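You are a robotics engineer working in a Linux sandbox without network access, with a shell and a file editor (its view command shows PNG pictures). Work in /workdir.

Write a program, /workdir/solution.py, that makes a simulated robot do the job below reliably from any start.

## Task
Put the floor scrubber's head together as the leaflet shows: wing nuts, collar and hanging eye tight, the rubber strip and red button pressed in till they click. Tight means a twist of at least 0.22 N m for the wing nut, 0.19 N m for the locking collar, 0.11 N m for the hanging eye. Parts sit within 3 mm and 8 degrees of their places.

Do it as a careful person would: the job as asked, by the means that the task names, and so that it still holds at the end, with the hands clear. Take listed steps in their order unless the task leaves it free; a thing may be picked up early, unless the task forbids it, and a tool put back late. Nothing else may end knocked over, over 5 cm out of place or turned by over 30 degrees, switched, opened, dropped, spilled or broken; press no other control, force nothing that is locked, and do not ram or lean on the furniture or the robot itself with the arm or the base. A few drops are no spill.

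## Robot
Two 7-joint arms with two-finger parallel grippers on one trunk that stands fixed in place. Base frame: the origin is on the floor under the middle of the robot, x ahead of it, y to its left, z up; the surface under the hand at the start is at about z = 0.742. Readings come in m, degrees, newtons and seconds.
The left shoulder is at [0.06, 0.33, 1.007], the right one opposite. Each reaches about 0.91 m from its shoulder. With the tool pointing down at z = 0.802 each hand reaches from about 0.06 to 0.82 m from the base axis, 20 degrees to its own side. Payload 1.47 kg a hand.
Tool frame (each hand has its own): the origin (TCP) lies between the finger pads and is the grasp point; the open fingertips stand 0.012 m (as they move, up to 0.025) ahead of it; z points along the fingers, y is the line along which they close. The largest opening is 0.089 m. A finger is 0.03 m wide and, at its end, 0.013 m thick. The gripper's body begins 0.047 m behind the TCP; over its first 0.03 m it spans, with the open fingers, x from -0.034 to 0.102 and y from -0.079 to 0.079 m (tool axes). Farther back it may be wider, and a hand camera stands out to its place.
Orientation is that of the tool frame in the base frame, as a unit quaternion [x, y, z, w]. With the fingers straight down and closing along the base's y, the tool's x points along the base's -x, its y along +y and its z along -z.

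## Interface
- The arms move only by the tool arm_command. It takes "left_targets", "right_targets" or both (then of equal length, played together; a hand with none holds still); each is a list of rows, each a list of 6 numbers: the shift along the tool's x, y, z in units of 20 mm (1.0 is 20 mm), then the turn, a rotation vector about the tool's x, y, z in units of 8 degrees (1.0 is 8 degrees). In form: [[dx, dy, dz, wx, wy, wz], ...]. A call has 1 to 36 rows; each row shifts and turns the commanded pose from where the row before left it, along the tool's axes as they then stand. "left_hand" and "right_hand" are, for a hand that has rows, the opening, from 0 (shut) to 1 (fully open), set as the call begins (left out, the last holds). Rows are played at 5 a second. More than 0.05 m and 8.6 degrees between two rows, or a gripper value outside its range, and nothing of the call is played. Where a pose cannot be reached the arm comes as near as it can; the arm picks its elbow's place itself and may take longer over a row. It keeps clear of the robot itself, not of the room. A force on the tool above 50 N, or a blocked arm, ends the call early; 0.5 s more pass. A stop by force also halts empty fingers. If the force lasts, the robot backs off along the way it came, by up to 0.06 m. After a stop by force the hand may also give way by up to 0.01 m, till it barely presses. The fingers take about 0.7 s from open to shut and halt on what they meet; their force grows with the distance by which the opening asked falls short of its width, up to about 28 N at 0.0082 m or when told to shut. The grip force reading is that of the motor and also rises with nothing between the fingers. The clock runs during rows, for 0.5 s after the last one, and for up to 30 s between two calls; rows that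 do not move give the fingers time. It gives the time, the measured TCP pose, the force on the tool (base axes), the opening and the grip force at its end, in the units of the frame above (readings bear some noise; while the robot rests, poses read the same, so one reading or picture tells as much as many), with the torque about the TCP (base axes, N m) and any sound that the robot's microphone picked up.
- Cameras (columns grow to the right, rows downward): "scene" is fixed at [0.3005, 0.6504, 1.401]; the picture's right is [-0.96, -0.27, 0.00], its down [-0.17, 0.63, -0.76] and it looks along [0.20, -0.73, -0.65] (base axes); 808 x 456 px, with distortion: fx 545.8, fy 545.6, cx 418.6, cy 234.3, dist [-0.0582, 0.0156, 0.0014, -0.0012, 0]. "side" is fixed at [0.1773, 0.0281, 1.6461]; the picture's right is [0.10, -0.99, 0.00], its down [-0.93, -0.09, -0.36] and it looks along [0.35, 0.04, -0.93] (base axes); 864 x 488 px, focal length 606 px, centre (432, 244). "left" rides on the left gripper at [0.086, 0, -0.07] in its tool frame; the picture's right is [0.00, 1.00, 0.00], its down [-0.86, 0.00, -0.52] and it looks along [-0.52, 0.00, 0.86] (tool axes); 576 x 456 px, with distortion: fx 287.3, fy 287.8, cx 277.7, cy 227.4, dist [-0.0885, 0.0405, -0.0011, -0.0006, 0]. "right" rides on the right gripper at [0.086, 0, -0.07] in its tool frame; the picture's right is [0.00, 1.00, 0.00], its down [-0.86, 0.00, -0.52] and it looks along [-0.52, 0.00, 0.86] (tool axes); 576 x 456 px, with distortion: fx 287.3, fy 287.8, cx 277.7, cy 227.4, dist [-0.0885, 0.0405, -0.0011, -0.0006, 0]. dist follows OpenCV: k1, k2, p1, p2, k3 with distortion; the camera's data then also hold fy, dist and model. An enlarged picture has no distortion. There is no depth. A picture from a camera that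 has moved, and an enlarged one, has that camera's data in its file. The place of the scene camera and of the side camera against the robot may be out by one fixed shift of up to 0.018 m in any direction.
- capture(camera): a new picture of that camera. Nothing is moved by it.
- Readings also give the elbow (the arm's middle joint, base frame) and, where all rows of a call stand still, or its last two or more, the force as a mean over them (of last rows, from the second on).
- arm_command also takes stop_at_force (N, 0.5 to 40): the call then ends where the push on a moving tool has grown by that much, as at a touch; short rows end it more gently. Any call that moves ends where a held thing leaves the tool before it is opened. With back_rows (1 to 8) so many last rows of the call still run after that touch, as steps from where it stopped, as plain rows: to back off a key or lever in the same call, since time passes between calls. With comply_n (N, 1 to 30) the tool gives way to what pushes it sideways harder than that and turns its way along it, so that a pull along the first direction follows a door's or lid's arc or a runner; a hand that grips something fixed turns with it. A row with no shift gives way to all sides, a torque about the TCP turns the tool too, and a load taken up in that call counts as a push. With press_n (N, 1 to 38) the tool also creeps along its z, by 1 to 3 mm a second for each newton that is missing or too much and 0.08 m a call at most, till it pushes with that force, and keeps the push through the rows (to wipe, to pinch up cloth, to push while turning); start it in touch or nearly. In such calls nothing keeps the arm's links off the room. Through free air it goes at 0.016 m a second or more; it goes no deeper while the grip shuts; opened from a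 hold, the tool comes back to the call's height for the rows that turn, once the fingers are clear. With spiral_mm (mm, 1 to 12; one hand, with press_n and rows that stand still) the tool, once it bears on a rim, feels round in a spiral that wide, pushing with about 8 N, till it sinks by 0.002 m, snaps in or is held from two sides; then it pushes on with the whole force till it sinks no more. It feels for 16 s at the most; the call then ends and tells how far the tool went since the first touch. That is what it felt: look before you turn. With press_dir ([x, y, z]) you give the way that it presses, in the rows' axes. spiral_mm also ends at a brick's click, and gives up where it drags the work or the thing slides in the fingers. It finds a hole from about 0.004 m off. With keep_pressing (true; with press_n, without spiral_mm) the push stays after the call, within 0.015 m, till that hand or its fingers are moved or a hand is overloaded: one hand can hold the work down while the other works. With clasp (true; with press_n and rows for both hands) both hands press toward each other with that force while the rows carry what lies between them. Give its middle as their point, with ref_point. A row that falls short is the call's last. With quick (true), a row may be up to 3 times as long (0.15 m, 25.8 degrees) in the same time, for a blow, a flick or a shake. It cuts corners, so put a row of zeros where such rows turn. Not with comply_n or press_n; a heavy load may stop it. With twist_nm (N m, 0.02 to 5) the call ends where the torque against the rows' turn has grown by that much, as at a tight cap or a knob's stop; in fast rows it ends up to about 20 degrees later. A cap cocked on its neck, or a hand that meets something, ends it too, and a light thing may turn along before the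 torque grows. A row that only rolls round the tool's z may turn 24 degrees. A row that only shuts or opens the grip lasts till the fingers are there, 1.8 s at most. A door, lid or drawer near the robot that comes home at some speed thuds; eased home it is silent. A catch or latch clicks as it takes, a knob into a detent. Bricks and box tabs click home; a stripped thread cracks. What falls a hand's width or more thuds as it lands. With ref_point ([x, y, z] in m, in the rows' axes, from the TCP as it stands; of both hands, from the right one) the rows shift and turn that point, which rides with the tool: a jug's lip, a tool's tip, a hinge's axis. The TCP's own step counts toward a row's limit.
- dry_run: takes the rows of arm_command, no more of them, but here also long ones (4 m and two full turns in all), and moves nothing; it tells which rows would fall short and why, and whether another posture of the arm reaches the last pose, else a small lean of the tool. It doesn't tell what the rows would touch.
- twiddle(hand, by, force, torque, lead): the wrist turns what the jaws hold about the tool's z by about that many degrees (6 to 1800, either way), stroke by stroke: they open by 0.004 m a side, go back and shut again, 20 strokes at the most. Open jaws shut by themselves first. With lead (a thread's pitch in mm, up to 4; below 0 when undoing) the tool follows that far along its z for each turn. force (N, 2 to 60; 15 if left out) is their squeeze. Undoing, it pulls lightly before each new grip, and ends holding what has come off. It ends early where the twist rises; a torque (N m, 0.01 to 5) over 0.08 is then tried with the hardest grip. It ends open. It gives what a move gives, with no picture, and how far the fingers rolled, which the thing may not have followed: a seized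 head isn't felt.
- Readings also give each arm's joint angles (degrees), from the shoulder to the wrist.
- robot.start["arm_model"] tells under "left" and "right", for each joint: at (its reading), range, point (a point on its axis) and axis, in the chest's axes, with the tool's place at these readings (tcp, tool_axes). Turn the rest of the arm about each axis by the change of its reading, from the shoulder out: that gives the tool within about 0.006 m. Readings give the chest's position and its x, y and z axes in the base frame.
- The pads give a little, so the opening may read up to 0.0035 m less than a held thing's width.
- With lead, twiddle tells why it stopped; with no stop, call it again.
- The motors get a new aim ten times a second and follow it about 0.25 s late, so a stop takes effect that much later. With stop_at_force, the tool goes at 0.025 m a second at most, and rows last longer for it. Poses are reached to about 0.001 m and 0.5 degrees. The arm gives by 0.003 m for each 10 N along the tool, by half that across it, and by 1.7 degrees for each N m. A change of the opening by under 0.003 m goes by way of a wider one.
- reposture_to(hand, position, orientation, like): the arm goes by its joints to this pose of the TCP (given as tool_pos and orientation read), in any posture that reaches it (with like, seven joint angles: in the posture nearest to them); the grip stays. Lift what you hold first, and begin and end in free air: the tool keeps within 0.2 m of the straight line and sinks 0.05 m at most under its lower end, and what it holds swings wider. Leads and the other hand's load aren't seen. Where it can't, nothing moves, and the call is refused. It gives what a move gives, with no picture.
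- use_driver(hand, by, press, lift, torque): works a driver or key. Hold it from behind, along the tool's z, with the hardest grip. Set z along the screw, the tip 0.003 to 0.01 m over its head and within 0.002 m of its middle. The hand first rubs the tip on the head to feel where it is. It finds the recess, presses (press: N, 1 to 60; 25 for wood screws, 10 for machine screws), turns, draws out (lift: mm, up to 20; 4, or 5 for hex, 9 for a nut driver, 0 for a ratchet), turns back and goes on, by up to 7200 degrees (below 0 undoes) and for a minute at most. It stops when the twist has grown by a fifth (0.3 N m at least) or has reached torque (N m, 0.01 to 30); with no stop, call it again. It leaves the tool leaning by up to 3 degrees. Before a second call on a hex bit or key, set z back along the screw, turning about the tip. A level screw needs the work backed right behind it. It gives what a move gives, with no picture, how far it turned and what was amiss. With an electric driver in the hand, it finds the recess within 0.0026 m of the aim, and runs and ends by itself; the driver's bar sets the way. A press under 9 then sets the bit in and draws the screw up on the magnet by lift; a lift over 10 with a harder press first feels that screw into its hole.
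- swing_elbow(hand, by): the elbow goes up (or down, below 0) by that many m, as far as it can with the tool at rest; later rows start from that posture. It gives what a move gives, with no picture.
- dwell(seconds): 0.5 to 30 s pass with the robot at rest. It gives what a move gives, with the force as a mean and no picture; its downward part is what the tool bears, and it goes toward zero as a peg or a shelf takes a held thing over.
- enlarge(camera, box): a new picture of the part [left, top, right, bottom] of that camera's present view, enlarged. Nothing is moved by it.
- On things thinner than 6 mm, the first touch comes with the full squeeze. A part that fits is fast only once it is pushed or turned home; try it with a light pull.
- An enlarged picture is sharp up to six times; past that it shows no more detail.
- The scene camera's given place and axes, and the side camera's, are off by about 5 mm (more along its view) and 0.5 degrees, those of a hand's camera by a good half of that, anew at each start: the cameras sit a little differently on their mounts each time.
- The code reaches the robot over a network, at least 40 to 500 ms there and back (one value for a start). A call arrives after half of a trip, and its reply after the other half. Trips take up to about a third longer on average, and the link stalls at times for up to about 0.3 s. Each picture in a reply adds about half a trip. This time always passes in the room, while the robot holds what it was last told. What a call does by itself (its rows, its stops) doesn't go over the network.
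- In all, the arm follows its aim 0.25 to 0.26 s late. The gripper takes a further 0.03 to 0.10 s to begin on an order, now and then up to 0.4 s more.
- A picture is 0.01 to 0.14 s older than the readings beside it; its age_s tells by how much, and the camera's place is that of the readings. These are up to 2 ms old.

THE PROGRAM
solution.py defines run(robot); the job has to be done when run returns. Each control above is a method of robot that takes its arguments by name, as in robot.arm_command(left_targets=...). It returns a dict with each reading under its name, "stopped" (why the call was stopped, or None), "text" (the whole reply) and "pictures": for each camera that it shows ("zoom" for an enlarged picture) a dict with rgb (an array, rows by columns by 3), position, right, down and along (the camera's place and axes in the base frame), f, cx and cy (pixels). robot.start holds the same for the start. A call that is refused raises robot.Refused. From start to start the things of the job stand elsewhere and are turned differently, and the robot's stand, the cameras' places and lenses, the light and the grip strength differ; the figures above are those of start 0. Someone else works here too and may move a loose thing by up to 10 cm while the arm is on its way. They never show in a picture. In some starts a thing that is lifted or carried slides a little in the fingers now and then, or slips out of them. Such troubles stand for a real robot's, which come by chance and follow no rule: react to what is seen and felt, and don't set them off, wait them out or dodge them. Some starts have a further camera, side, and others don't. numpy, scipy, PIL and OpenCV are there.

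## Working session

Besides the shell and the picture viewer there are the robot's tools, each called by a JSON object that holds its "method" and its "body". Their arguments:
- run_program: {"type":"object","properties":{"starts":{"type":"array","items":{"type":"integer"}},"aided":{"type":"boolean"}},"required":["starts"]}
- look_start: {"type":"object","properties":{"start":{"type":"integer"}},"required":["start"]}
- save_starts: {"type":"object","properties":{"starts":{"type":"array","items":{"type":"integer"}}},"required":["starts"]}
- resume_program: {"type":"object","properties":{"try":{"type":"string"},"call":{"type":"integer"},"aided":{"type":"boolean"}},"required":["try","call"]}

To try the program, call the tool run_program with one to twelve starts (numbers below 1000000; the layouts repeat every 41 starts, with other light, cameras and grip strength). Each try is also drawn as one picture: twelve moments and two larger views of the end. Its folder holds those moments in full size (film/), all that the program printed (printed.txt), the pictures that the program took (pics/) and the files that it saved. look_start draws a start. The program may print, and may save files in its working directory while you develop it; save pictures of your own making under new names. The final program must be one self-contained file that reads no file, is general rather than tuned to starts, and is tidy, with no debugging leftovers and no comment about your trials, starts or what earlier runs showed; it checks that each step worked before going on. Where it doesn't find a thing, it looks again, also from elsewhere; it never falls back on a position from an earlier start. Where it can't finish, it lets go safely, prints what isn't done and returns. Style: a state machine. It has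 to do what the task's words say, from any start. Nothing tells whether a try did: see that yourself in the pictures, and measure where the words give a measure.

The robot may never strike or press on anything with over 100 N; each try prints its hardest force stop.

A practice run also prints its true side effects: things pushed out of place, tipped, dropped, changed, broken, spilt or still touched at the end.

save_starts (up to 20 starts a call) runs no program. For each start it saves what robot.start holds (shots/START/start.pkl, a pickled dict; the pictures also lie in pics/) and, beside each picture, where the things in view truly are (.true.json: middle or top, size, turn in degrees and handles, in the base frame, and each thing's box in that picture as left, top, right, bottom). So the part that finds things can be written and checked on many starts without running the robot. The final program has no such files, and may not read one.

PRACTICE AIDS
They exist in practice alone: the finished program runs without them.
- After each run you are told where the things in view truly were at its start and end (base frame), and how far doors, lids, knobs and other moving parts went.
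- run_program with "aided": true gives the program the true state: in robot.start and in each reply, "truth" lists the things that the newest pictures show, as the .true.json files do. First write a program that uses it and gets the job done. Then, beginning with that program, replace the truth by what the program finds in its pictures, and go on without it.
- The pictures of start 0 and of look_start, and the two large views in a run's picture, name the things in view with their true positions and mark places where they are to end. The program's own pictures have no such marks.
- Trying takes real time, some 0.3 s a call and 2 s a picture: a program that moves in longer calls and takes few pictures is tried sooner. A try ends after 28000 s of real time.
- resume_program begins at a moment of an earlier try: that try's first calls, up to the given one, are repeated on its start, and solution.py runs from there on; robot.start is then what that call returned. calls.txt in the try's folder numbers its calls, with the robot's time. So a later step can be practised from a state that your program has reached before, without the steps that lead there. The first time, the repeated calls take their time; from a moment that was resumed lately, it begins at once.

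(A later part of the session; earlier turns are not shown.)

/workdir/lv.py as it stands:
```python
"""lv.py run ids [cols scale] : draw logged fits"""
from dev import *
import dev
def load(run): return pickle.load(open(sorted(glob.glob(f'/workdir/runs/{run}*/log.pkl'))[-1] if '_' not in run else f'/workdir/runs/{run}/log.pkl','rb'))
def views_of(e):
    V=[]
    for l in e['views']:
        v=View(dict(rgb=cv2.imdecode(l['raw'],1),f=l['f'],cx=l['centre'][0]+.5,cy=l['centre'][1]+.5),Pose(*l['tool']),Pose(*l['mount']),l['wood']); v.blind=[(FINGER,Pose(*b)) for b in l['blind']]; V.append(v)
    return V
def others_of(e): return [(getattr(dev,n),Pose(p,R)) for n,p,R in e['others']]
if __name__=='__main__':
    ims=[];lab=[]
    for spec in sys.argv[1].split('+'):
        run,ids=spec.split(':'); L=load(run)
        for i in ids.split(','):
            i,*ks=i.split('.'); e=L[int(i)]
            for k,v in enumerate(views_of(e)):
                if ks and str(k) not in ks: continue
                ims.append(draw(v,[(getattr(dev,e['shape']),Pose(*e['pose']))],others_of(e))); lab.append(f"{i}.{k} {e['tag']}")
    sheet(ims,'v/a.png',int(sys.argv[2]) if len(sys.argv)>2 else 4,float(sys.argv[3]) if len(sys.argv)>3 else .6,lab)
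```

```bash
cd /workdir && for r in 030_start29 031_start29 032_start29 032_start70 035_start70; do echo == $r; grep -n "wing nut\|cost\|feel\|grip w\|hand #\|part #\|heard" runs/$r/dev.txt | awk '/CHECK wing/{c++} c>=2{print}' | head -${N:-26} | cut -c1-190; done; cat expn.py; cat /tmp/t21.py
```

```text
== 030_start29
81:[373s real 720 sim 562 c195] CHECK wing nut
85:[385s real 739 sim 578 c204] CHOOSE wing nut
86:[385s real 739 sim 578 c204] LOOK wing nut
87:      part #29 q0.65 [ 543.39 -229.61  747.46] yaw 34.3 tilt 97.7 err[0.04 0.55 0.16] tt97
88:[402s real 755 sim 591 c209] PLAN wing nut
89:[402s real 782 sim 591 c210] PICK wing nut
90:      right cost 15.1 w29.4 point in tool [-5.   -0.   22.21] lean -98 picklean 0 spin 63 (0, 0) side None
91:      feel 3 free off [0.13 0.64 0.  ] F [ 0.1 -0.4 -0.6] 
92:      feel 2.5 free off [ 0.63  0.74 -0.3 ] F [ 0.8 -0.4 -0.6] 
93:      grip w 29.3 ff 20.7
94:      hand #30 q0.58 d[-0.51 -0.15 -0.33] r[-4.52 -0.42 -0.45] err[-0.18 -0.13 -0.14] tt93
95:[434s real 799 sim 606 c217] SET_DOWN wing nut
96:      feel 3 TOUCH off [0.41 0.93 0.65] F [-0.1  0.9  1.1] 
97:[446s real 812 sim 620 c221] LOOK wing nut
98:      part #31 q0.66 [556.02  63.46 750.83] yaw -90.2 tilt 97.4 err[ 0.35 -0.28 -0.42] tt97
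99:[452s real 819 sim 625 c225] PLAN wing nut
100:[480s real 858 sim 643 c227] PICK wing nut
101:      left cost 7.2 w29.6 point in tool [-0.   -0.   22.19] lean -97 picklean 0 spin -16 (0, 0) side None
102:      feel 3 free off [-0.09  0.03  0.02] F [-0.5 -0.3 -0.1] 
103:      feel 2.5 free off [-0.09 -1.27  0.32] F [ 0.  -1.1  0.9] 
104:      grip w 29.7 ff 21.0
105:      hand #32 q0.54 d[-0.6  -0.14  0.09] r[-3.16  1.32 -0.93] err[ 0.04  0.49 -0.29] tt96
106:[492s real 873 sim 655 c234] SET_DOWN wing nut
107:      feel 3 free off [ 0.   -0.32  0.45] F [0.8 0.2 0.4] 
108:      feel 2 TOUCH off [-0.14 -0.85  6.15] F [-0.3  0.2  0.3] 
109:[502s real 884 sim 667 c239] LOOK wing nut
== 031_start29
83:[443s real 1245 sim 418 c202] CHECK wing nut
87:[457s real 1269 sim 427 c211] CHOOSE wing nut
88:[457s real 1269 sim 427 c211] LOOK wing nut
89:      part #29 q0.63 [ 543.22 -229.81  746.76] yaw 34.4 tilt 97.6 err[-0.13  0.35 -0.52] tt97
90:[479s real 1282 sim 437 c216] PLAN wing nut
91:[479s real 1339 sim 437 c217] PICK wing nut
92:      right cost 13.6 w29.4 point in tool [-9.    0.   22.21] lean -87 picklean 16 spin 64 (0, 0) side None
93:      feel 3 free off [-0.82  0.4   0.25] F [ 0.2  0.1 -0.1] 
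94:      feel 2.5 free off [0.48 0.4  0.85] F [-0.4  0.5 -0.4] 
95:      grip w 28.9 ff 20.9
96:      hand #30 q0.60 d[-0.33  0.06 -0.33] r[-3.38  0.65 -1.85] err[-0.34 -0.15 -0.97] tt94
97:[520s real 1347 sim 444 c224] SET_DOWN wing nut
101:wing nut, set_down: the part slipped out of the fingers
102:[522s real 1349 sim 445 c225] RECOVER wing nut
103:[525s real 1350 sim 446 c227] SURVEY wing nut
104:[560s real 1397 sim 473 c253] SORT wing nut
106:      wing nut [ 568.88 -209.43  750.41] yaw -74.2 tilt 90.2 err[-0.51 -0.08  0.37] tt97
112:[560s real 1467 sim 473 c253] CHOOSE wing nut
113:[560s real 1467 sim 473 c253] LOOK wing nut
114:      part #32 q0.66 [ 569.43 -209.01  751.17] yaw -72.6 tilt 96.5 err[0.06 0.55 0.06] tt97
115:[599s real 1488 sim 488 c257] PLAN wing nut
116:[599s real 1528 sim 488 c258] PICK wing nut
117:      right cost 18.5 w29.6 point in tool [12.5   0.   22.19] lean -97 picklean 0 spin 47 (0, 0) side None
118:      feel 3 free off [ 0.17  0.49 -0.7 ] F [0.5 0.2 0.4] 
119:      feel 2.5 free off [-0.73 -0.11 -0.3 ] F [0.7 0.2 0. ] 
120:      grip w 29.3 ff 21.1
== 032_start29
== 032_start70
== 035_start70
105:[668s real 1473 sim 560 c264] CHECK wing nut
109:[684s real 1496 sim 575 c273] CHOOSE wing nut
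110:[684s real 1496 sim 575 c273] LOOK wing nut
111:      part #41 q0.70 [ 542.86 -229.64  746.63] yaw 34.6 tilt 97.1 err[-0.46  0.52 -0.59] tt97
112:[707s real 1512 sim 587 c278] PLAN wing nut
113:[707s real 1631 sim 587 c278] NUDGE wing nut
114:      feel 3 free off [-0.08 -0.14  0.44] F [-0.3 -0.1 -0.2] 
115:      feel 6 TOUCH off [ 0.73 -6.49  1.14] F [ 0.1 -1.2  1.9] 
116:[752s real 1651 sim 606 c283] LOOK wing nut
117:      part #42 q0.61 [ 541.94 -224.05  746.54] yaw 37.3 tilt 95.9 err[-0.04  0.34 -0.47] tt97
118:[761s real 1670 sim 612 c287] PLAN wing nut
119:[761s real 1681 sim 612 c288] PICK wing nut
120:      right cost 28.9 w33.8 point in tool [-12.5   -0.    21.93] lean -50 picklean 46 spin 117 (180, 0) side 0
121:      feel 3 free off [ 0.06 -0.14  0.78] F [-1.  -0.3  2.1] 
122:      feel 2.5 TOUCH off [-0.64 -0.34  5.07] F [-1.  -1.2  0.8] 
123:      grip w 0.1 ff 20.5
126:wing nut, pick: the fingers did not close on it as expected
127:[785s real 1693 sim 624 c294] RECOVER wing nut
128:      !! right arm_command  ['heard: thud']
129:[788s real 1695 sim 626 c296] SURVEY wing nut
130:[836s real 1794 sim 682 c322] SORT wing nut
132:      wing nut [695.15 253.99 749.28] yaw -34.0 tilt 104.8 err[ 47.38 135.86 -64.21] tt0
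138:[836s real 1931 sim 682 c322] CHOOSE wing nut
139:[836s real 1931 sim 682 c322] LOOK wing nut
140:      part #44 q0.36 [693.04 250.75 744.45] yaw -29.5 tilt 70.1 err[ 44.99 133.09 -63.24] tt0
141:[886s real 1971 sim 716 c327] PLAN wing nut
"""experiment: repeated picks of a lying nut"""
from devrun import *
import devrun as D
def nut_setup(j,N=12,offset=0):
    NS['MOST_SETBACKS']=100
    st=dict(n=0); pf=NS['picking_frame']; mode={'roll':False}
    def picking(arm,lying,grasp,start):
        return lying.spun(start[0])@grasp.tool if mode['roll'] else pf(arm,lying,grasp,start)
    NS['picking_frame']=picking
    def plan():
        w,p=j.world,j.part; j.setbacks=0
        if st['n']>=N: return State.FINISH
        spots=[s for s in stopovers(w,p)] if angle(p.lying.axis,Z)>60 else []
        if not spots:
            keep=p.lying; p.lying=keep.turned(turn(X,97)); spots=stopovers(w,p); p.lying=keep
        spots=[s for s in spots if angle(s.axis,Z)>60]
        spots=[s for s in spots if abs(wrap(heading(s.R[:,0])+90))<50]
        up=angle(p.lying.axis,Z)<45; mode['roll']=False
        A=grasps_from_above(p) if not up else []
        v=(st['n']+offset)%5
        tip=lambda G:[g for g in G if abs(g.width-.0338)<1e-4]
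        vert=lambda G:[g for g in G if angle((p.lying@g.tool).axis,-Z)<17]
        if up: name,opts='laydown',[(p.grasps,p.alike)]
        elif v==0: name,opts='tip vertical',[(vert(tip(A)),[0])]
        elif v==1: name,opts='tip leaning',[(tip(p.grasps),p.alike)]
        elif v==2: name,opts='axial',[([g for g in A if abs(g.width-.0195)<1e-4],[0])]
        elif v==3: name,opts='tip rolled',[(vert(tip(A)),[0])]; mode['roll']=True
        else: name,opts='tip leaning rolled',[(tip(p.grasps),p.alike)]; mode['roll']=True
        if not up: st['n']+=1
        for choice,turns in opts+[(A,[0])]:
            for pose in spots:
                goals=[Goal(pose.spun(y),[pose.spun(y).shifted(.004*Z)],None) for y in p.alike]
                j.way=j.followable(carries(w,p.lying,p,choice,turns,goals,Pose(),{}),Pose())
                if j.way:
                    print(f'TRIAL {name} roll {np.degrees(np.arcsin(p.lying.R[2,0])):.1f}'); return State.PICK
            name='fallback'; mode['roll']=False
        return State.NUDGE
    def set_down():
        a=j.way.arm; T=a.pose
        for k in (1,-1,0):
            a.go(a.drawn_in(T.shifted(.06*Z).spun(25*k)),rest=4); P('w %.1f'%(a.width*1000))
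        j.sight_load(a); print('HELD')
        return Job.set_down(j)
    def recover():
        last=j.origin or j.part.lying; r=Job.recover(j)
        if j.calibrated and last is not None and not st.get('again'):
            j.part.lying=j.part.lying or last; st['again']=True; return State.LOOK
        st['again']=False; return r
    def look():
        r=Job.look(j); st['again']=False; return r
    j.plan,j.set_down,j.recover,j.look=plan,set_down,recover,look
def go(robot):
    s=int(os.getcwd().split('start')[-1])
    if s in(29,70): devrun(robot,only=[2],setup=lambda j:nut_setup(j,12,s%2*2))
    elif s in(1,5): devrun(robot,only=[1],setup=lambda j:nut_setup(j,12,s))
    else: devrun(robot,only=[5])
import sys; sys.path.insert(0,'/workdir')
from tplan import *
from lv import load
rng=np.random.default_rng(0)
for s,idx,ids in ((27,5,(62,64,66,74)),(17,5,(69,71,73,75)),(29,2,(29,32,35))):
  W=world_of(s,rng); L=load('031_start%d'%s)
  for p in W.parts[:idx]: p.lying=None; p.seated=p.seat.spun(0 if p.shape is PLATE else 53)@Pose(p.home*Z)
  n=W.parts[idx]
  for i in ids:
    W.block=[Pose(p,R) for k,p,R in L[i]['others'] if k=='BLOCK'][0]
    n.lying=Pose(*L[i]['pose']); t0=time.time()
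    c=next(carries_to_seat(W,n),None); print(s,i,'direct',c and gstr(c,n,W))
    for d in itertools.islice(detours(W,n),2):
        T=picking_frame(d.arm,n.lying,d.grasp,d.start)
        print('   detour',gstr(d,n,W),'w%.1f'%(d.grasp.width*1000),d.grasp.point*1000,'closing',d.grasp.tool.R[:,1],'lean %.0f'%angle(T.axis,-Z),'low %.1f'%(T(hand_dots(.03))[:,2].min()*1000),pstr(d.goal.pose),'%.1f'%(time.time()-t0))
    t0=time.time(); N=nudges(W,n); print('   nudges',len(N),[(round(c,1),a.side,sh*1000,(st.p-n.lying(n.shape.centre))*1000) for c,a,st,sh in N[:2]],'%.1f'%(time.time()-t0))
```

```bash
cd /workdir; grep -n "part #" runs/035_start70/dev.txt | head -4
```

```text
43:      part #18 q0.48 [559.68 119.64 743.47] yaw 93.6 tilt 0.0 err[-0.32  0.64 -0.73] tt0
66:      part #27 q0.65 [550.37 236.87 741.79] yaw 159.4 tilt 16.0 err[ 0.68 -0.47  0.16] tt16
111:      part #41 q0.70 [ 542.86 -229.64  746.63] yaw 34.6 tilt 97.1 err[-0.46  0.52 -0.59] tt97
117:      part #42 q0.61 [ 541.94 -224.05  746.54] yaw 37.3 tilt 95.9 err[-0.04  0.34 -0.47] tt97
```

```bash
cd /workdir && for r in 032_start1 032_start5 032_start29 032_start70; do echo == $r; grep  "TRIAL\|HELD\|, pick\|, set_down\|grip w\|cost\|heard" runs/$r/dev.txt | cut -c1-125 | sed 's/point in tool//; s/  */ /g' | awk '/TRIAL/{printf "\n"} {printf "%s |", $0}' | cut -c1-250; echo; done; python lv.py 035_start70:41,42 2 1.2
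```

```text
== 032_start1

TRIAL fallback roll -0.1 | left cost 12.3 w19.5 [ 0. 0. 22.49] lean 90 picklean 0 spin 7 (0, 0) side None | grip w 19.8 ff 27.9 |HELD |
TRIAL axial roll 10.2 | left cost 5.7 w19.5 [ 0. 0. 22.49] lean -90 picklean 0 spin -57 (0, 0) side None | grip w 20.5 ff 27.7 |HELD |
TRIAL fallback roll 10.7 | left cost 5.6 w19.5 [-0. 0. 22.49] lean -90 picklean 0 spin -56 (0, 0) side None | grip w 20.3 ff 27.5 |wing nut, pick: the part slipped out of the fingers |
TRIAL fallback roll -10.3 | left cost 6.1 w19.5 [-0. 0. 22.49] lean 90 picklean 0 spin -1 (0, 0) side None | grip w 20.4 ff 28.1 |HELD |
TRIAL tip vertical roll -10.8 | left cost 16.3 w33.8 [12.5 0. 21.93] lean -97 picklean 0 spin 31 (0, 0) side None | grip w 34.2 ff 28.1 |HELD |
TRIAL tip leaning roll -10.1 | left cost 22.6 w33.8 [-12.5 0. 21.93] lean -42 picklean 54 spin 34 (180, 0) side None | grip w 34.0 ff 27.6 |HELD |
TRIAL axial roll 9.6 | left cost 5.5 w19.5 [ 0. 0. 22.49] lean -90 picklean 0 spin -58 (0, 0) side None | grip w 20.4 ff 27.8 |HELD |
TRIAL fallback roll 10.8 | left cost 5.7 w19.5 [-0. 0. 22.49] lean -90 picklean 0 spin -61 (0, 0) side None | grip w 20.4 ff 27.8 |wing nut, pick: the part slipped out of the fingers |
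TRIAL fallback roll -11.2 | left cost 5.6 w19.5 [-0. 0. 22.49] lean 90 picklean 0 spin -77 (0, 0) side None | grip w 20.5 ff 27.3 |HELD |
TRIAL tip vertical roll -10.8 | left cost 14.1 w33.8 [12.5 0. 21.93] lean -96 picklean 0 spin 32 (0, 0) side None | grip w 33.7 ff 27.9 |HELD |
TRIAL tip leaning roll 0.2 | left cost 24.4 w33.8 [-12.5 -0. 21.93] lean -57 picklean 54 spin 36 (180, 0) side None | grip w 34.0 ff 28.2 |HELD |
TRIAL axial roll 10.0 | left cost 5.8 w19.5 [-0. 0. 22.49] lean -90 picklean 0 spin -56 (0, 0) side None | grip w 20.5 ff 27.9 |HELD |

== 032_start5

== 032_start29

TRIAL fallback roll 10.8 | right cost 16.0 w19.5 [-0. 0. 22.49] lean -90 picklean 0 spin 28 (0, 0) side None | grip w 14.8 ff 20.8 |wing nut, pick: the fingers did not close on it as expected |
TRIAL fallback roll 10.5 | right cost 10.3 w19.5 [-0. 0. 22.49] lean 90 picklean 0 spin -92 (0, 0) side None | grip w 13.9 ff 20.9 |wing nut, pick: the fingers did not close on it as expected |
TRIAL axial roll 12.1 | right cost 10.0 w19.5 [ 0. 0. 22.49] lean 90 picklean 0 spin -76 (0, 0) side None | grip w 20.0 ff 20.5 |wing nut, pick: the part turned between the fingers |

== 032_start70

TRIAL fallback roll 8.5 | right cost 14.7 w19.5 [ 0. 0. 22.49] lean -90 picklean 0 spin 30 (0, 0) side None | grip w 11.1 ff 27.5 |wing nut, pick: the fingers did not close on it as expected |
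TRIAL fallback roll -0.7 | right cost 13.8 w33.8 [ 5. -0. 21.93] lean -113 picklean 0 spin 122 (0, 0) side None | grip w 0.1 ff 16.6 |wing nut, pick: the fingers did not close on it as expected |
TRIAL tip rolled roll -8.2 | right cost 16.2 w33.8 [ 9. 0. 21.93] lean -96 picklean 0 spin 97 (0, 0) side None | grip w 33.8 ff 27.9 |HELD |
TRIAL fallback roll 11.7 | left cost 5.9 w33.8 [ 0. -0. 21.93] lean -96 picklean 0 spin 41 (0, 0) side None | grip w 33.5 ff 28.0 |HELD |
TRIAL tip vertical roll -9.3 | left cost 8.3 w33.8 [ 0. 0. 21.93] lean -97 picklean 0 spin 37 (0, 0) side None | grip w 33.7 ff 28.1 |HELD |
TRIAL tip leaning roll 10.4 | left cost 18.8 w33.8 [-12.5 0. 21.93] lean -42 picklean 54 spin 45 (180, 0) side None | grip w 33.7 ff 28.6 |HELD |
TRIAL axial roll -10.5 | left cost 5.3 w19.5 [ 0. 0. 22.49] lean 90 picklean 0 spin -50 (0, 0) side None | grip w 20.3 ff 27.9 |HELD |
TRIAL fallback roll 10.2 | left cost 4.6 w33.8 [ 0. 0. 21.93] lean -96 picklean 0 spin 42 (0, 0) side None | grip w 13.9 ff 27.3 |wing nut, pick: the fingers did not close on it as expected |
TRIAL laydown roll 0.0 | right cost 25.4 w33.4 [-9. 0. 21.96] lean -42 picklean 42 spin -127 (180, 0) side None | grip w 33.6 ff 27.9 |HELD |
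TRIAL tip leaning rolled roll -0.1 | left cost 20.5 w33.8 [-12.5 -0. 21.93] lean -57 picklean 52 spin 44 (180, 0) side None | grip w 33.8 ff 28.1 |HELD |
TRIAL tip vertical roll -9.9 | left cost 7.5 w33.8 [ 0. -0. 21.93] lean -96 picklean 0 spin 40 (0, 0) side None | grip w 34.1 ff 27.9 |HELD |
TRIAL tip leaning roll -9.9 | left cost 18.9 w33.8 [-12.5 0. 21.93] lean -42 picklean 53 spin 42 (180, 0) side None | grip w 33.9 ff 28.1 |HELD |
```

View /workdir/v/a.png

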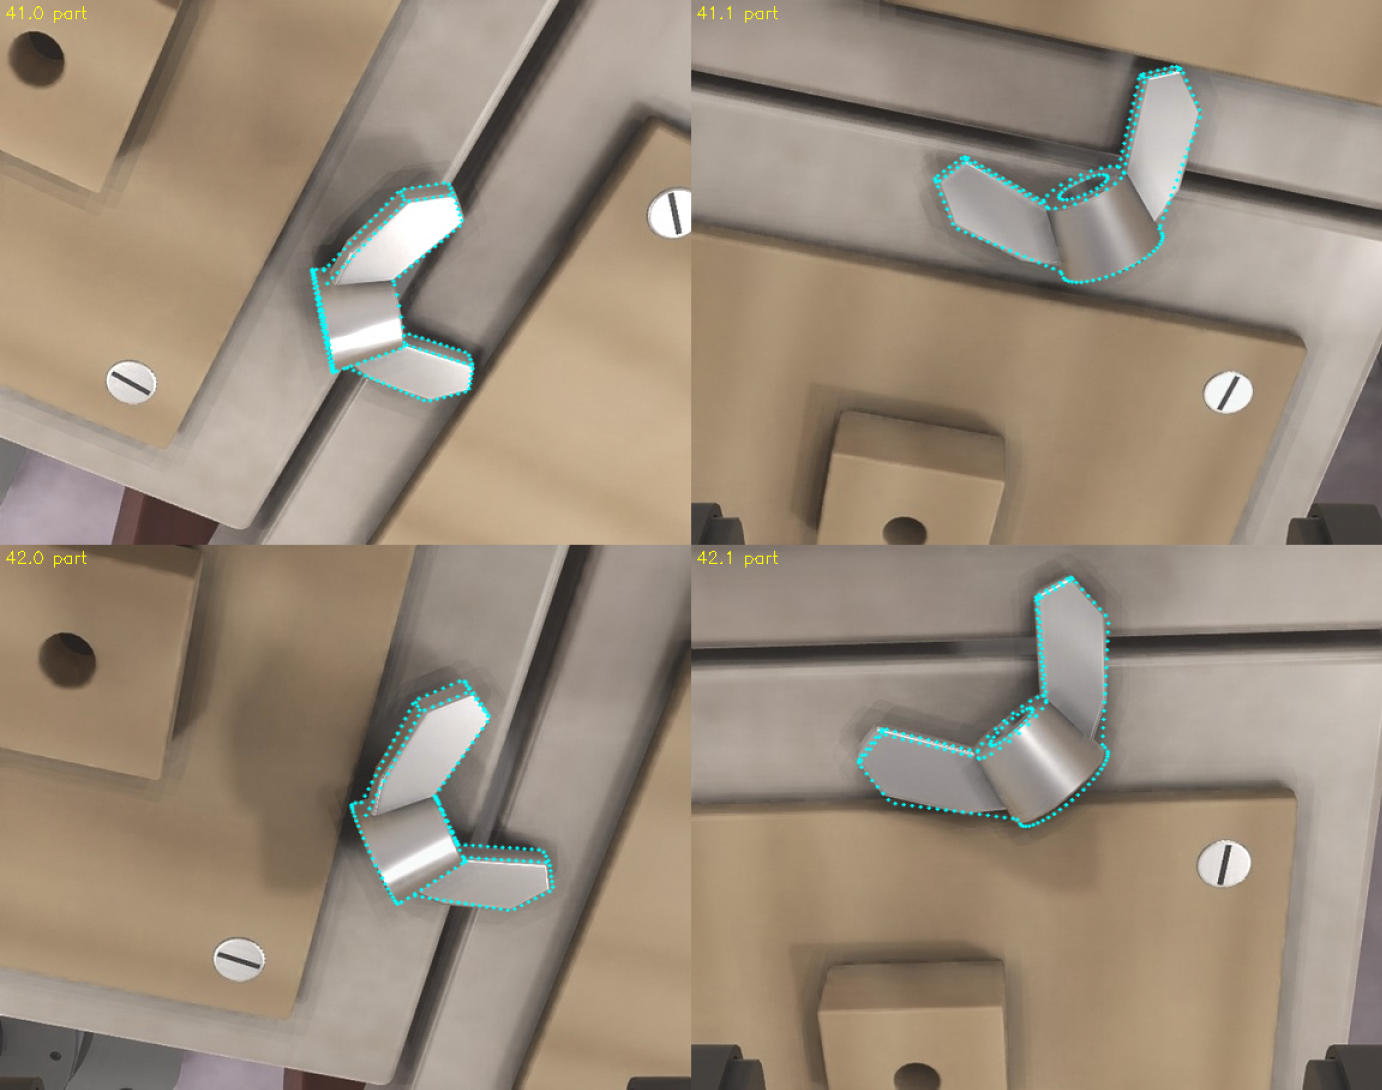

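```bash
cd /workdir && grep -n "Pinch((0, 0" src_v031/p50*.py | head -5; grep -n "29.4\|29.6" src_v031/*.py; grep -n "LOOK rubber" -A42 runs/035_start20/dev.txt | cut -c1-190 | head -90
```

```text
78:                 [Pinch((0, 0, 32), turn(Z, yaw) @ ACROSS, 31, 12) for yaw in range(0, 180, 30)], HALF_TURNS, HALF_TURNS)
80:                 [Pinch((0, 0, 14), ALONG, 33.8, 8), Pinch((0, 0, 17.5), ALONG, 33.4, 3, cost=6),
81:                  Pinch((0, 0, 15.5), ACROSS, 2.8, 4.5, 5, 4), Pinch((0, 0, 17), ACROSS, 2.8, 3.5, 5, 6)], HALF_TURNS,
83:    collet = Part(COLLET_KIND, (0, -7), (44, 39, 35.5, 32), [Pinch((0, 0, 12), ACROSS, 30.4, 3)], base=plate)
85:                  [Pinch((0, 0, 11), ACROSS, 39.5, 7), Pinch((0, 0, 17), ACROSS, 39.5, 4, cost=3)], base=plate,
244:[1322s real 2636 sim 1543 c584] LOOK rubber strip
245-      reposture_to right [ 0.7 40.2 45.4] [24.9 33.6  2.9]
246-      reposture_to right [  5.8  12.5 -30.4] [-19.6  11.3  -1.4]
247-      part #81 q0.30 [759.75 191.11 744.  ] yaw 90.1 tilt 0.0 err[-0.25  1.11  0.  ] tt0
248-[1351s real 2673 sim 1569 c596] PLAN rubber strip
249-[1351s real 2703 sim 1569 c597] PICK rubber strip
250-      left cost 14.8 w6.0 point in tool [-5.    0.   22.17] lean 0 picklean 0 spin 98 (180, 0) side 1
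251-      feel 3 free off [ 0.12 -0.05 -0.22] F [-0.8 -0.1  1. ] 
252-      feel 2.5 free off [ 0.82  0.45 -0.52] F [0.1 0.  0. ] 
253-      grip w 6.1 ff 27.7
254-      hand #82 q0.38 d[-1.29 -0.12  0.  ] r[0.21 0.   0.09] err[-0.55 -0.65  0.95] tt1
255-[1394s real 2735 sim 1599 c609] CARRY rubber strip
256-      left j [ 12.7  61.1 -11.2  47.5  10.5  72.1  93.7] p [759.9 233.2 824. ] aimgap 0.1 F [-0.6  0.6 -0.2]
257-      right j [-19.4  11.2  -1.6  91.    0.3  78.   -0.3] p [ 560.1 -520.1 1040.1] aimgap 0.4 F [-0.7 -0.4 -0.6]
258-rubber strip, carry: the left hand has no clear way
259-[1394s real 2748 sim 1599 c609] RECOVER rubber strip
260-      feel 3 free off [-0.42  0.31  0.2 ] F [ 0.2  0.9 -0.8] held [ 75.36 -44.57 -46.49] yaw 179.7 tilt 0.3
261-      feel 2 TOUCH off [-0.66  0.21  6.4 ] F [ 0.1 -0.3  1.1] held [ 75.   -44.37 -51.05] yaw 179.7 tilt 0.1
262-[1420s real 2772 sim 1622 c616] SURVEY rubber strip
263-[1463s real 2866 sim 1683 c642] SORT rubber strip
264-      STRIP #83 q0.49 moved [-0.13 -4.61] -0.30
265-      rubber strip [761.81 190.74 744.  ] yaw 89.7 tilt 0.0 err[ 1.81 -1.26  0.  ] tt0
266-[1463s real 2872 sim 1683 c642] CHOOSE rubber strip
267:[1463s real 2872 sim 1683 c642] LOOK rubber strip
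268-      reposture_to right [ -7.9  11.4 -14.7] [-19.3  11.2  -1.7]
269-      part #84 q0.33 [759.88 192.45 744.  ] yaw 89.8 tilt 0.0 err[-0.12  0.45  0.  ] tt0
270-[1516s real 2925 sim 1725 c652] PLAN rubber strip
271-[1516s real 2957 sim 1725 c653] PICK rubber strip
272-      left cost 15.3 w6.0 point in tool [-5.    0.   22.17] lean 0 picklean 0 spin 98 (180, 0) side 1
273-      feel 3 free off [-1.17 -0.12 -0.5 ] F [ 1.2 -0.4  0. ] 
274-      feel 2.5 free off [-0.57  0.38 -0.1 ] F [ 0.7 -0.4 -0.4] 
275-      grip w 6.2 ff 28.0
276-      hand #85 q0.19 d[ 0.63 -0.08 -0.  ] r[-0.06 -0.    0.12] err[-0.29  1.7   0.77] tt3
277-[1558s real 2988 sim 1755 c664] CARRY rubber strip
278-      left j [11.3 60.6 -8.  48.   7.3 71.7 94.8] p [760.  234.5 825.5] aimgap 0.5 F [-0.8 -0.4 -0.1]
279-      right j [-19.2  11.2  -1.9  91.1   0.4  77.9  -0.2] p [ 559.9 -520.2 1039.5] aimgap 0.1 F [-1.  -0.4 -0.2]
280-rubber strip, carry: the left hand has no clear way
281-[1558s real 3008 sim 1755 c664] RECOVER rubber strip
282-      feel 3 free off [-0.89  0.83 -0.8 ] F [ 0.9  0.2 -0.8] held [ 77.39 -41.98 -47.09] yaw -179.9 tilt 0.3
283-      feel 2 TOUCH off [0.01 0.93 6.2 ] F [-0.8  0.  -0.1] held [ 77.49 -42.88 -51.09] yaw -179.9 tilt 0.3
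284-[1586s real 3042 sim 1790 c673] SURVEY rubber strip
285-[1629s real 3167 sim 1857 c698] SORT rubber strip
286-      STRIP #86 q0.29 moved [ 1.08 -0.09] -0.39
287-      rubber strip [757.28 191.94 744.  ] yaw 89.6 tilt 0.0 err[-2.72 -0.06  0.  ] tt0
288-[1629s real 3172 sim 1857 c698] CHOOSE rubber strip
289:[1629s real 3172 sim 1857 c698] LOOK rubber strip
290-      reposture_to right [ -8.6  11.2 -13.8] [-19.8  11.1  -1.1]
291-      part #87 q0.29 [760.02 192.83 744.  ] yaw 89.9 tilt 0.0 err[0.02 0.83 0.  ] tt0
292-[1682s real 3232 sim 1905 c708] PLAN rubber strip
293-[1682s real 3265 sim 1905 c710] PICK rubber strip
294-      left cost 15.6 w6.0 point in tool [ 0.    0.   22.17] lean 0 picklean 0 spin 98 (180, 0) side 1
295-      feel 3 free off [-0.66  0.14  0.04] F [ 0.9 -0.2  0.6] 
296-      feel 2.5 free off [-0.66  0.54  0.54] F [0.7 0.2 1.2] 
297-      grip w 6.1 ff 27.4
298-      hand #88 q0.20 d[ 0.24 -0.09  0.  ] r[-0.1   0.    0.12] err[-0.69  1.12  0.19] tt2
299-[1726s real 3296 sim 1935 c722] CARRY rubber strip
300-      BLOCK #89 q0.76 moved [0.1  0.43] -0.07
301-      hand #90 q0.26 d[ 0.45 -0.    0.  ] r[-0.04 -0.    0.  ] err[-0.02 -1.23  0.28] tt2
302-[1742s real 3422 sim 2053 c730] INSERT_STRIP rubber strip
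303-      feel 2 TOUCH off [-0.85 -0.94  4.37] F [ 0.7  0.1 -1. ] held [ 2.48 -0.55  7.36] yaw -0.3 tilt 11.5
304-      !! left arm_command stopped in row 11 (left hand): the force on the tool changed by as much as was asked; the commanded pose now lies on the row's line, as far along as t ['heard: 
305-      feel 7 TOUCH off [-0.08  0.41  9.06] F [0.6 0.9 1. ] held [-2.03  0.2  -6.88] yaw 0.1 tilt 0.2
306-[1768s real 3445 sim 2075 c738] CHECK rubber strip
307-      BLOCK #91 q0.50 moved [ 0.77 -2.96] -0.70
308-      BLOCK #92 q0.48 moved [0.47 0.34] 0.09
309-      seated #93 q0.25 [ -0.55   0.18 -12.79] yaw -179.9 tilt 0.6 err[ 0.04  0.86 -2.79] tt0
310-[1783s real 3475 sim 2086 c746] CHOOSE rubber strip
311-[1783s real 3475 sim 2086 c746] FINISH rubber strip
312-      reposture_to left [ -8.3  11.5 -14. ] [-16.3  11.3  -5.1]
313-The scrubber head is put together.
314-      peak MB 286 cpu 492
```

```bash
cd /workdir && grep -n "LOOK red" -m1 -A150 runs/035_start48/dev.txt | grep -v "BLOCK #" | cut -c1-170 | head -130
```

```text
225:[1110s real 2462 sim 1397 c561] LOOK red button
226-      part #72 q0.61 [ 518.28 -118.47  748.51] yaw -178.5 tilt 63.4 err[-0.02 -0.43  0.54] tt61
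227-[1124s real 2476 sim 1406 c565] PLAN red button
228-[1143s real 2496 sim 1413 c567] PICK red button
229-      right cost 22.0 w17.8 point in tool [-12.5   0.   22.5] lean -16 picklean 47 spin -109 (285, 0) side 0
230-      feel 3 free off [-0.33 -0.3   0.7 ] F [-0.3  0.6 -0.5] 
231-      feel 2.5 TOUCH off [-0.53  0.4   3.7 ] F [-0.2  0.4 -0.6] 
232-      left j [-11.4  10.9 -10.6  92.2   2.4  76.8  -1.7] p [ 559.7  519.3 1037.4] aimgap 0.3 F [-0.4  1.1  1.1]
233-      right j [ 30.7  44.5  15.8  91.2 -46.7  84.2 148.6] p [516.2 -96.6 782.8] aimgap 0.0 F [-0.2  0.4 -0.6]
234-red button, pick: the fingers met something on the way down
235-[1153s real 2504 sim 1421 c571] RECOVER red button
236-[1155s real 2506 sim 1422 c572] CHOOSE red button
237-[1155s real 2506 sim 1422 c572] LOOK red button
238-      part #73 q0.69 [ 517.9  -118.34  748.18] yaw -177.6 tilt 61.0 err[-0.26 -0.47  0.54] tt61
239-[1164s real 2522 sim 1429 c576] PLAN red button
240-[1164s real 2554 sim 1429 c577] PICK red button
241-      right cost 18.9 w17.8 point in tool [-9.   0.  22.5] lean -16 picklean 45 spin -115 (270, 0) side 0
242-      reposture_to right [-33.1   6.4  61.7] [ 8.7  3.4 17.4]
243-      feel 3 TOUCH off [0.96 1.41 4.56] F [-0.4  0.1 -0.1] 
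244-      left j [-11.5  10.9 -10.6  92.2   2.4  76.9  -1.7] p [ 559.7  519.3 1037.4] aimgap 0.3 F [ 0.  -1.   0.4]
245-      right j [ 40.3  44.5   1.5  88.  -34.4  81.9 145.4] p [518.3 -96.  786.2] aimgap 0.0 F [-0.4  0.1 -0.1]
246-red button, pick: the fingers met something on the way down
247-[1192s real 2565 sim 1439 c582] RECOVER red button
248-[1193s real 2567 sim 1441 c583] CHOOSE red button
249-[1193s real 2567 sim 1441 c583] LOOK red button
250-      part #74 q0.71 [ 517.75 -118.21  748.01] yaw -178.7 tilt 61.2 err[-0.43 -0.32  0.34] tt61
251-[1202s real 2580 sim 1449 c587] PLAN red button
252-[1202s real 2605 sim 1449 c589] PICK red button
253-      right cost 20.2 w17.8 point in tool [-12.5   0.   22.5] lean -16 picklean 44 spin -108 (285, 0) side 0
254-      feel 3 free off [-0.25 -0.33  0.72] F [ 0.1 -0.1  0.2] 
255-      feel 2.5 free off [-0.65 -0.03 -0.48] F [-0.6  0.   0.4] 
256-      grip w 17.9 ff 22.9
257-      hand #75 q0.59 d[-0.16 -0.05 -0.05] r[-4.58  2.02  1.41] err[-0.32  0.71 -0.33] tt63
258-[1232s real 2622 sim 1466 c596] CARRY red button
260-      hand #77 q0.54 d[-0.03 -0.27 -0.09] r[-1.75 -1.04  0.52] err[-0.2   1.18  0.6 ] tt1
261-[1236s real 2643 sim 1479 c601] INSERT red button
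262-      feel 2 TOUCH off [ 0.64 -0.19  7.33] F [-1.6 -0.4  0.7] held [-0.06 -0.69 -0.61] yaw 0.0 tilt 0.2
264-      hand #79 q0.55 d[ 0.06 -0.01 -0.01] r[ 0.   -0.07 -0.02] err[-0.15  0.47  0.27] tt1
265-      feel 2 TOUCH off [-0.44  0.28  6.9 ] F [-0.2  0.3  0. ] held [ 0.22  0.69 -1.14] yaw 0.0 tilt 0.4
266-      feel 5 TOUCH off [ 1.36 -0.02  3.9 ] F [-0.8 -0.3  0.8] held [ 0.05 -1.41 -4.09] yaw 0.2 tilt 0.2
267-      hand #80 q0.57 d[ 0.   -0.02 -0.05] r[-0.05  0.32 -0.01] err[-0.1   0.35  0.16] tt2
268-      feel 2 TOUCH off [-0.52  0.31  8.55] F [0.  0.9 0. ] held [0.15 0.89 0.46] yaw 0.2 tilt 0.3
269-      hand #81 q0.55 d[ 0.04  0.01 -0.02] r[ 0.06 -0.01 -0.02] err[0.02 0.57 0.98] tt1
270-      feel 2 TOUCH off [ 0.09 -0.5   4.05] F [0.5 0.1 0.7] held [-0.05 -0.55 -3.9 ] yaw 0.1 tilt 0.2
271-      feel 5 TOUCH off [ 0.09 -0.5   4.05] F [ 0.6 -0.5  0.7] held [-0.05 -0.55 -3.9 ] yaw 0.1 tilt 0.2
273-      hand #83 q0.56 d[ 0.05 -0.01 -0.02] r[ 0.03 -0.28 -0.02] err[0.65 0.29 0.9 ] tt1
274-      feel 2 TOUCH off [0.7  0.33 7.56] F [-0.6 -1.  -0.2] held [-0.34 -0.82 -0.42] yaw -0.2 tilt 0.3
275-      hand #84 q0.56 d[ 0.03 -0.02 -0.02] r[-0.02 -0.01 -0.02] err[-0.22  0.19  0.22] tt2
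276-      feel 2 TOUCH off [-0.32 -0.48  7.98] F [-0.4 -0.5 -0.7] held [ 0.07  0.87 -0.09] yaw 0.2 tilt 0.2
277-      hand #85 q0.54 d[ 0.02  0.   -0.04] r[ 0.05  0.15 -0.05] err[0.33 0.63 0.99] tt1
278-      feel 2 TOUCH off [-0.09 -0.01  7.76] F [-0.7  0.1  0.5] held [-0.15 -0.82 -0.19] yaw -0.1 tilt 0.2
280-      hand #87 q0.55 d[ 0.03  0.04 -0.01] r[ 0.19 -0.38 -0.08] err[0.5  0.24 0.72] tt2
281-      feel 2 TOUCH off [ 0.2  -0.18  4.04] F [ 0.5 -0.7 -0.2] held [-0.74  0.49 -4.01] yaw -0.2 tilt 0.3
282-      feel 5 TOUCH off [ 0.7  -0.28  3.84] F [ 0.4 -2.5  1.5] held [-0.83  0.33 -4.24] yaw 0.1 tilt 0.3
283-      hand #88 q0.55 d[ 0.03  0.02 -0.02] r[ 0.09  0.13 -0.06] err[-0.01  0.47  0.42] tt2
284-      feel 2 TOUCH off [-0.34  0.43  8.48] F [-0.3  0.1  0. ] held [ 1.4  -0.14  0.49] yaw 0.1 tilt 0.3
285-      hand #89 q0.56 d[ 0.01 -0.02 -0.05] r[-0.09  0.29 -0.01] err[-0.51  0.56  0.78] tt1
286-      feel 2 TOUCH off [-0.08 -0.17  7.72] F [-0.3 -0.6 -0.1] held [-1.12 -0.47 -0.22] yaw -0.4 tilt 0.2
288-      hand #91 q0.56 d[ 0.03 -0.   -0.02] r[ 0.14 -0.11 -0.08] err[0.1  0.45 0.87] tt1
289-      feel 2 TOUCH off [0.4  0.62 8.89] F [ 0.  -0.3  0.3] held [0.94 0.89 0.77] yaw 0.5 tilt 0.4
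290-      hand #92 q0.56 d[ 0.02  0.03 -0.03] r[ 0.06  0.01 -0.05] err[-0.14  0.41  0.8 ] tt1
291-      feel 2 TOUCH off [-0.53 -0.77  7.71] F [0.5 0.  0.6] held [-0.27 -0.87 -0.2 ] yaw -0.5 tilt 0.3
292-      hand #93 q0.55 d[ 0.02 -0.   -0.01] r[-0.02 -0.07 -0.03] err[ 0.33 -0.15  0.79] tt2
293-      feel 2 TOUCH off [-0.08  0.23  4.  ] F [0.1 0.  0.3] held [-1.01  0.6  -4.04] yaw -0.0 tilt 0.3
294-      feel 5 TOUCH off [ 0.02 -0.47  3.7 ] F [ 0.6 -0.9  0.7] held [-1.47  0.61 -4.23] yaw -0.1 tilt 0.3
296-      hand #95 q0.53 d[ 0.    0.03 -0.04] r[ 0.16  0.27 -0.09] err[ 0.6  -0.28  0.52] tt1
297-      feel 2 TOUCH off [0.55 0.26 8.61] F [1.2 0.7 0.6] held [ 1.58 -0.26  0.58] yaw 0.1 tilt 0.1
298-      hand #96 q0.55 d[ 0.03 -0.03 -0.  ] r[-0.1  -0.25  0.  ] err[-0.02  0.11  0.8 ] tt1
299-      feel 2 TOUCH off [-0.46  0.4   7.53] F [-0.5  0.1  0.6] held [-0.36 -0.66 -0.42] yaw 0.1 tilt 0.1
300-      hand #97 q0.55 d[ 0.02 -0.03  0.  ] r[ 0.17 -0.16 -0.08] err[0.02 0.54 0.56] tt1
301-      feel 2 TOUCH off [ 0.26 -0.13  7.08] F [ 0.4 -0.2  0.2] held [-0.33  1.26 -0.94] yaw 0.2 tilt 0.0
303-      hand #99 q0.55 d[ 0.   -0.02 -0.02] r[-0.11  0.17  0.01] err[0.26 0.4  0.99] tt2
304-      feel 2 TOUCH off [-0.65  0.08  8.75] F [-0.3 -0.3  0.4] held [ 1.13 -0.28  0.69] yaw -0.1 tilt 0.2
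305-      hand #100 q0.56 d[ 0.02  0.04 -0.01] r[ 0.11 -0.07 -0.06] err[-0.29  0.05  0.96] tt2
306-      feel 2 TOUCH off [0.56 0.18 3.73] F [-0.1  0.1  0.4] held [-1.18 -0.51 -4.17] yaw -0.1 tilt 0.4
307-      feel 5 TOUCH off [0.36 0.28 3.83] F [-0.3 -0.5 -0.4] held [-1.37 -0.4  -4.21] yaw -0.0 tilt 0.1
308-      hand #101 q0.53 d[ 0.    0.03 -0.02] r[ 0.38  0.1  -0.15] err[-0.29  0.27  1.21] tt2
309-      left j [-11.4  10.9 -10.6  92.2   2.4  76.9  -1.7] p [ 559.7  519.3 1037.4] aimgap 0.3 F [ 0.6  0.2 -0.2]
310-      right j [  7.4  23.   16.  113.6  13.1  32.6 103.4] p [583.4 -80.  844.5] aimgap 0.4 F [ 0.1  0.7 -0.3]
311-red button, insert: it does not go in
312-[1369s real 2889 sim 1689 c697] RECOVER red button
313-      feel 3 free off [-0.26  0.08 -0.1 ] F [ 0.   0.  -0.1] held [-58.05  65.19 -43.16] yaw 11.0 tilt 60.8
314-      feel 2 TOUCH off [-0.46  0.34  6.08] F [-0.5 -1.   0.9] held [-57.63  64.81 -47.96] yaw 11.0 tilt 60.8
315-[1383s real 2905 sim 1704 c705] CHOOSE red button
316-[1383s real 2905 sim 1704 c705] LOOK red button
317-      part #102 q0.71 [ 519.24 -118.39  748.39] yaw 97.2 tilt 60.8 err[0.18 0.4  0.78] tt61
318-[1392s real 2916 sim 1712 c709] PLAN red button
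319-[1392s real 2945 sim 1712 c712] PICK red button
320-      right cost 19.8 w17.8 point in tool [-12.5   0.   22.5] lean -16 picklean 44 spin -102 (15, 0) side 0
321-      feel 3 free off [-0.47 -0.23  0.19] F [ 0.2 -0.3  0.6] 
322-      feel 2.5 free off [-0.17  0.37  1.29] F [-0.4  0.6 -0.5] 
323-      grip w 17.5 ff 22.4
324-      hand #103 q0.57 d[-0.54  0.01 -0.5 ] r[-5.17  2.12  1.65] err[-0.46  0.75  0.78] tt62
325-[1422s real 2964 sim 1730 c720] CARRY red button
327-      hand #105 q0.52 d[-0.08 -0.16 -0.08] r[-0.4  -2.18  0.12] err[-0.37 -0.24  1.03] tt1
328-[1427s real 2985 sim 1745 c725] INSERT red button
329-      feel 2 TOUCH off [0.49 0.18 8.45] F [-0.4 -0.8  0.1] held [ 0.23 -0.38  0.46] yaw 0.0 tilt 0.2
331-      hand #107 q0.53 d[-0.03  0.02 -0.02] r[-0.37  0.04  0.13] err[ 0.68 -0.28  0.78] tt2
332-      feel 2 TOUCH off [-0.29 -0.64  7.3 ] F [0.4 0.1 0.8] held [-0.73  0.22 -0.74] yaw 0.1 tilt 0.2
333-      hand #108 q0.54 d[-0.01  0.    0.  ] r[-0.08  0.03  0.05] err[ 0.28 -0.24  0.51] tt1
334-      feel 2 TOUCH off [ 0.72 -0.38  8.11] F [-0.4 -1.   0.7] held [-0.44 -0.39  0.03] yaw 0.0 tilt 0.3
335-      hand #109 q0.53 d[-0.   -0.    0.01] r[-0.09 -0.02  0.05] err[0.37 0.27 1.1 ] tt1
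336-      feel 2 TOUCH off [-0.31  0.35  8.7 ] F [ 0.2 -1.2  0.8] held [0.89 0.03 0.8 ] yaw -0.0 tilt 0.4
338-      hand #111 q0.53 d[-0.01  0.02  0.01] r[ 0.13  0.01 -0.01] err[ 0.4  -0.53  0.45] tt2
339-      feel 2 TOUCH off [-0.17  0.34  2.69] F [-0.1 -0.4  0.7] held [-0.44  0.26 -5.35] yaw -0.1 tilt 0.2
340-[1463s real 3048 sim 1801 c751] CHECK red button
343-      seated #114 q0.75 [-0.26  0.61 -6.09] yaw 180.0 tilt 0.9 err[-0.28 -0.12  0.91] tt0
344-[1473s real 3071 sim 1818 c759] PRESS red button
345-      !! right arm_command stopped in row 13 (right hand): the force on the tool changed by as much as was asked; the commanded pose now lies on the row's line, as fa
346-      feel 10 TOUCH off [ 0.06 -0.22  6.24] F [-0.8 -1.6  0.9] 
347-[1487s real 3087 sim 1834 c763] CHECK red button
350-      seated #117 q0.75 [-0.34  0.37 -6.99] yaw -180.0 tilt 0.5 err[-0.34 -0.29  1.01] tt0
351-[1497s real 3107 sim 1849 c771] CHOOSE red button
352-[1497s real 3107 sim 1849 c771] LOOK rubber strip
353-      part #118 q0.31 [659.73 140.37 744.  ] yaw 90.4 tilt 0.0 err[-0.27  0.37  0.  ] tt0
354-[1515s real 3152 sim 1871 c780] PLAN rubber strip
355-[1515s real 3191 sim 1871 c781] PICK rubber strip
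356-      left cost 14.6 w6.0 point in tool [-5.    0.   22.17] lean 8 picklean 8 spin -69 (0, 0) side 1
357-      feel 3 free off [-0.86 -0.68  0.48] F [ 0.2 -1.1  0.3] 
358-      feel 2.5 free off [-0.26  0.02 -0.32] F [-0.3  0.9  0.1] 
359-      grip w 5.8 ff 22.2
360-      hand #119 q0.29 d[-0.3  -0.22 -0.04] r[ 0.15  0.   -0.58] err[ 0.16 -0.06 -0.03] tt1
361-[1561s real 3224 sim 1902 c793] CARRY rubber strip
363-      hand #121 q0.35 d[0.01 0.01 0.  ] r[0.08 0.   0.06] err[ 0.33 -0.08 -1.44] tt0
364-[1570s real 3251 sim 1926 c800] INSERT_STRIP rubber strip
365-      feel 2 TOUCH off [ 0.77 -0.52  1.87] F [-0.5  0.1  0. ] held [ 3.87 -0.53  4.8 ] yaw 0.0 tilt 11.6
366-      !! left arm_command stopped in row 7 (left hand): the force on the tool changed by as much as was asked; the commanded pose now lies on the row's line, as far a
367-      feel 7 TOUCH off [ 0.08  0.43 10.66] F [-0.5  0.6  0. ] held [-2.87  0.51 -5.29] yaw 0.2 tilt 0.2
368-[1592s real 3286 sim 1961 c808] CHECK rubber strip
371-      seated #124 q0.30 [ 0.85 -0.19 -5.62] yaw 0.0 tilt 1.0 err[ 0.8  -1.31  4.38] tt0
```

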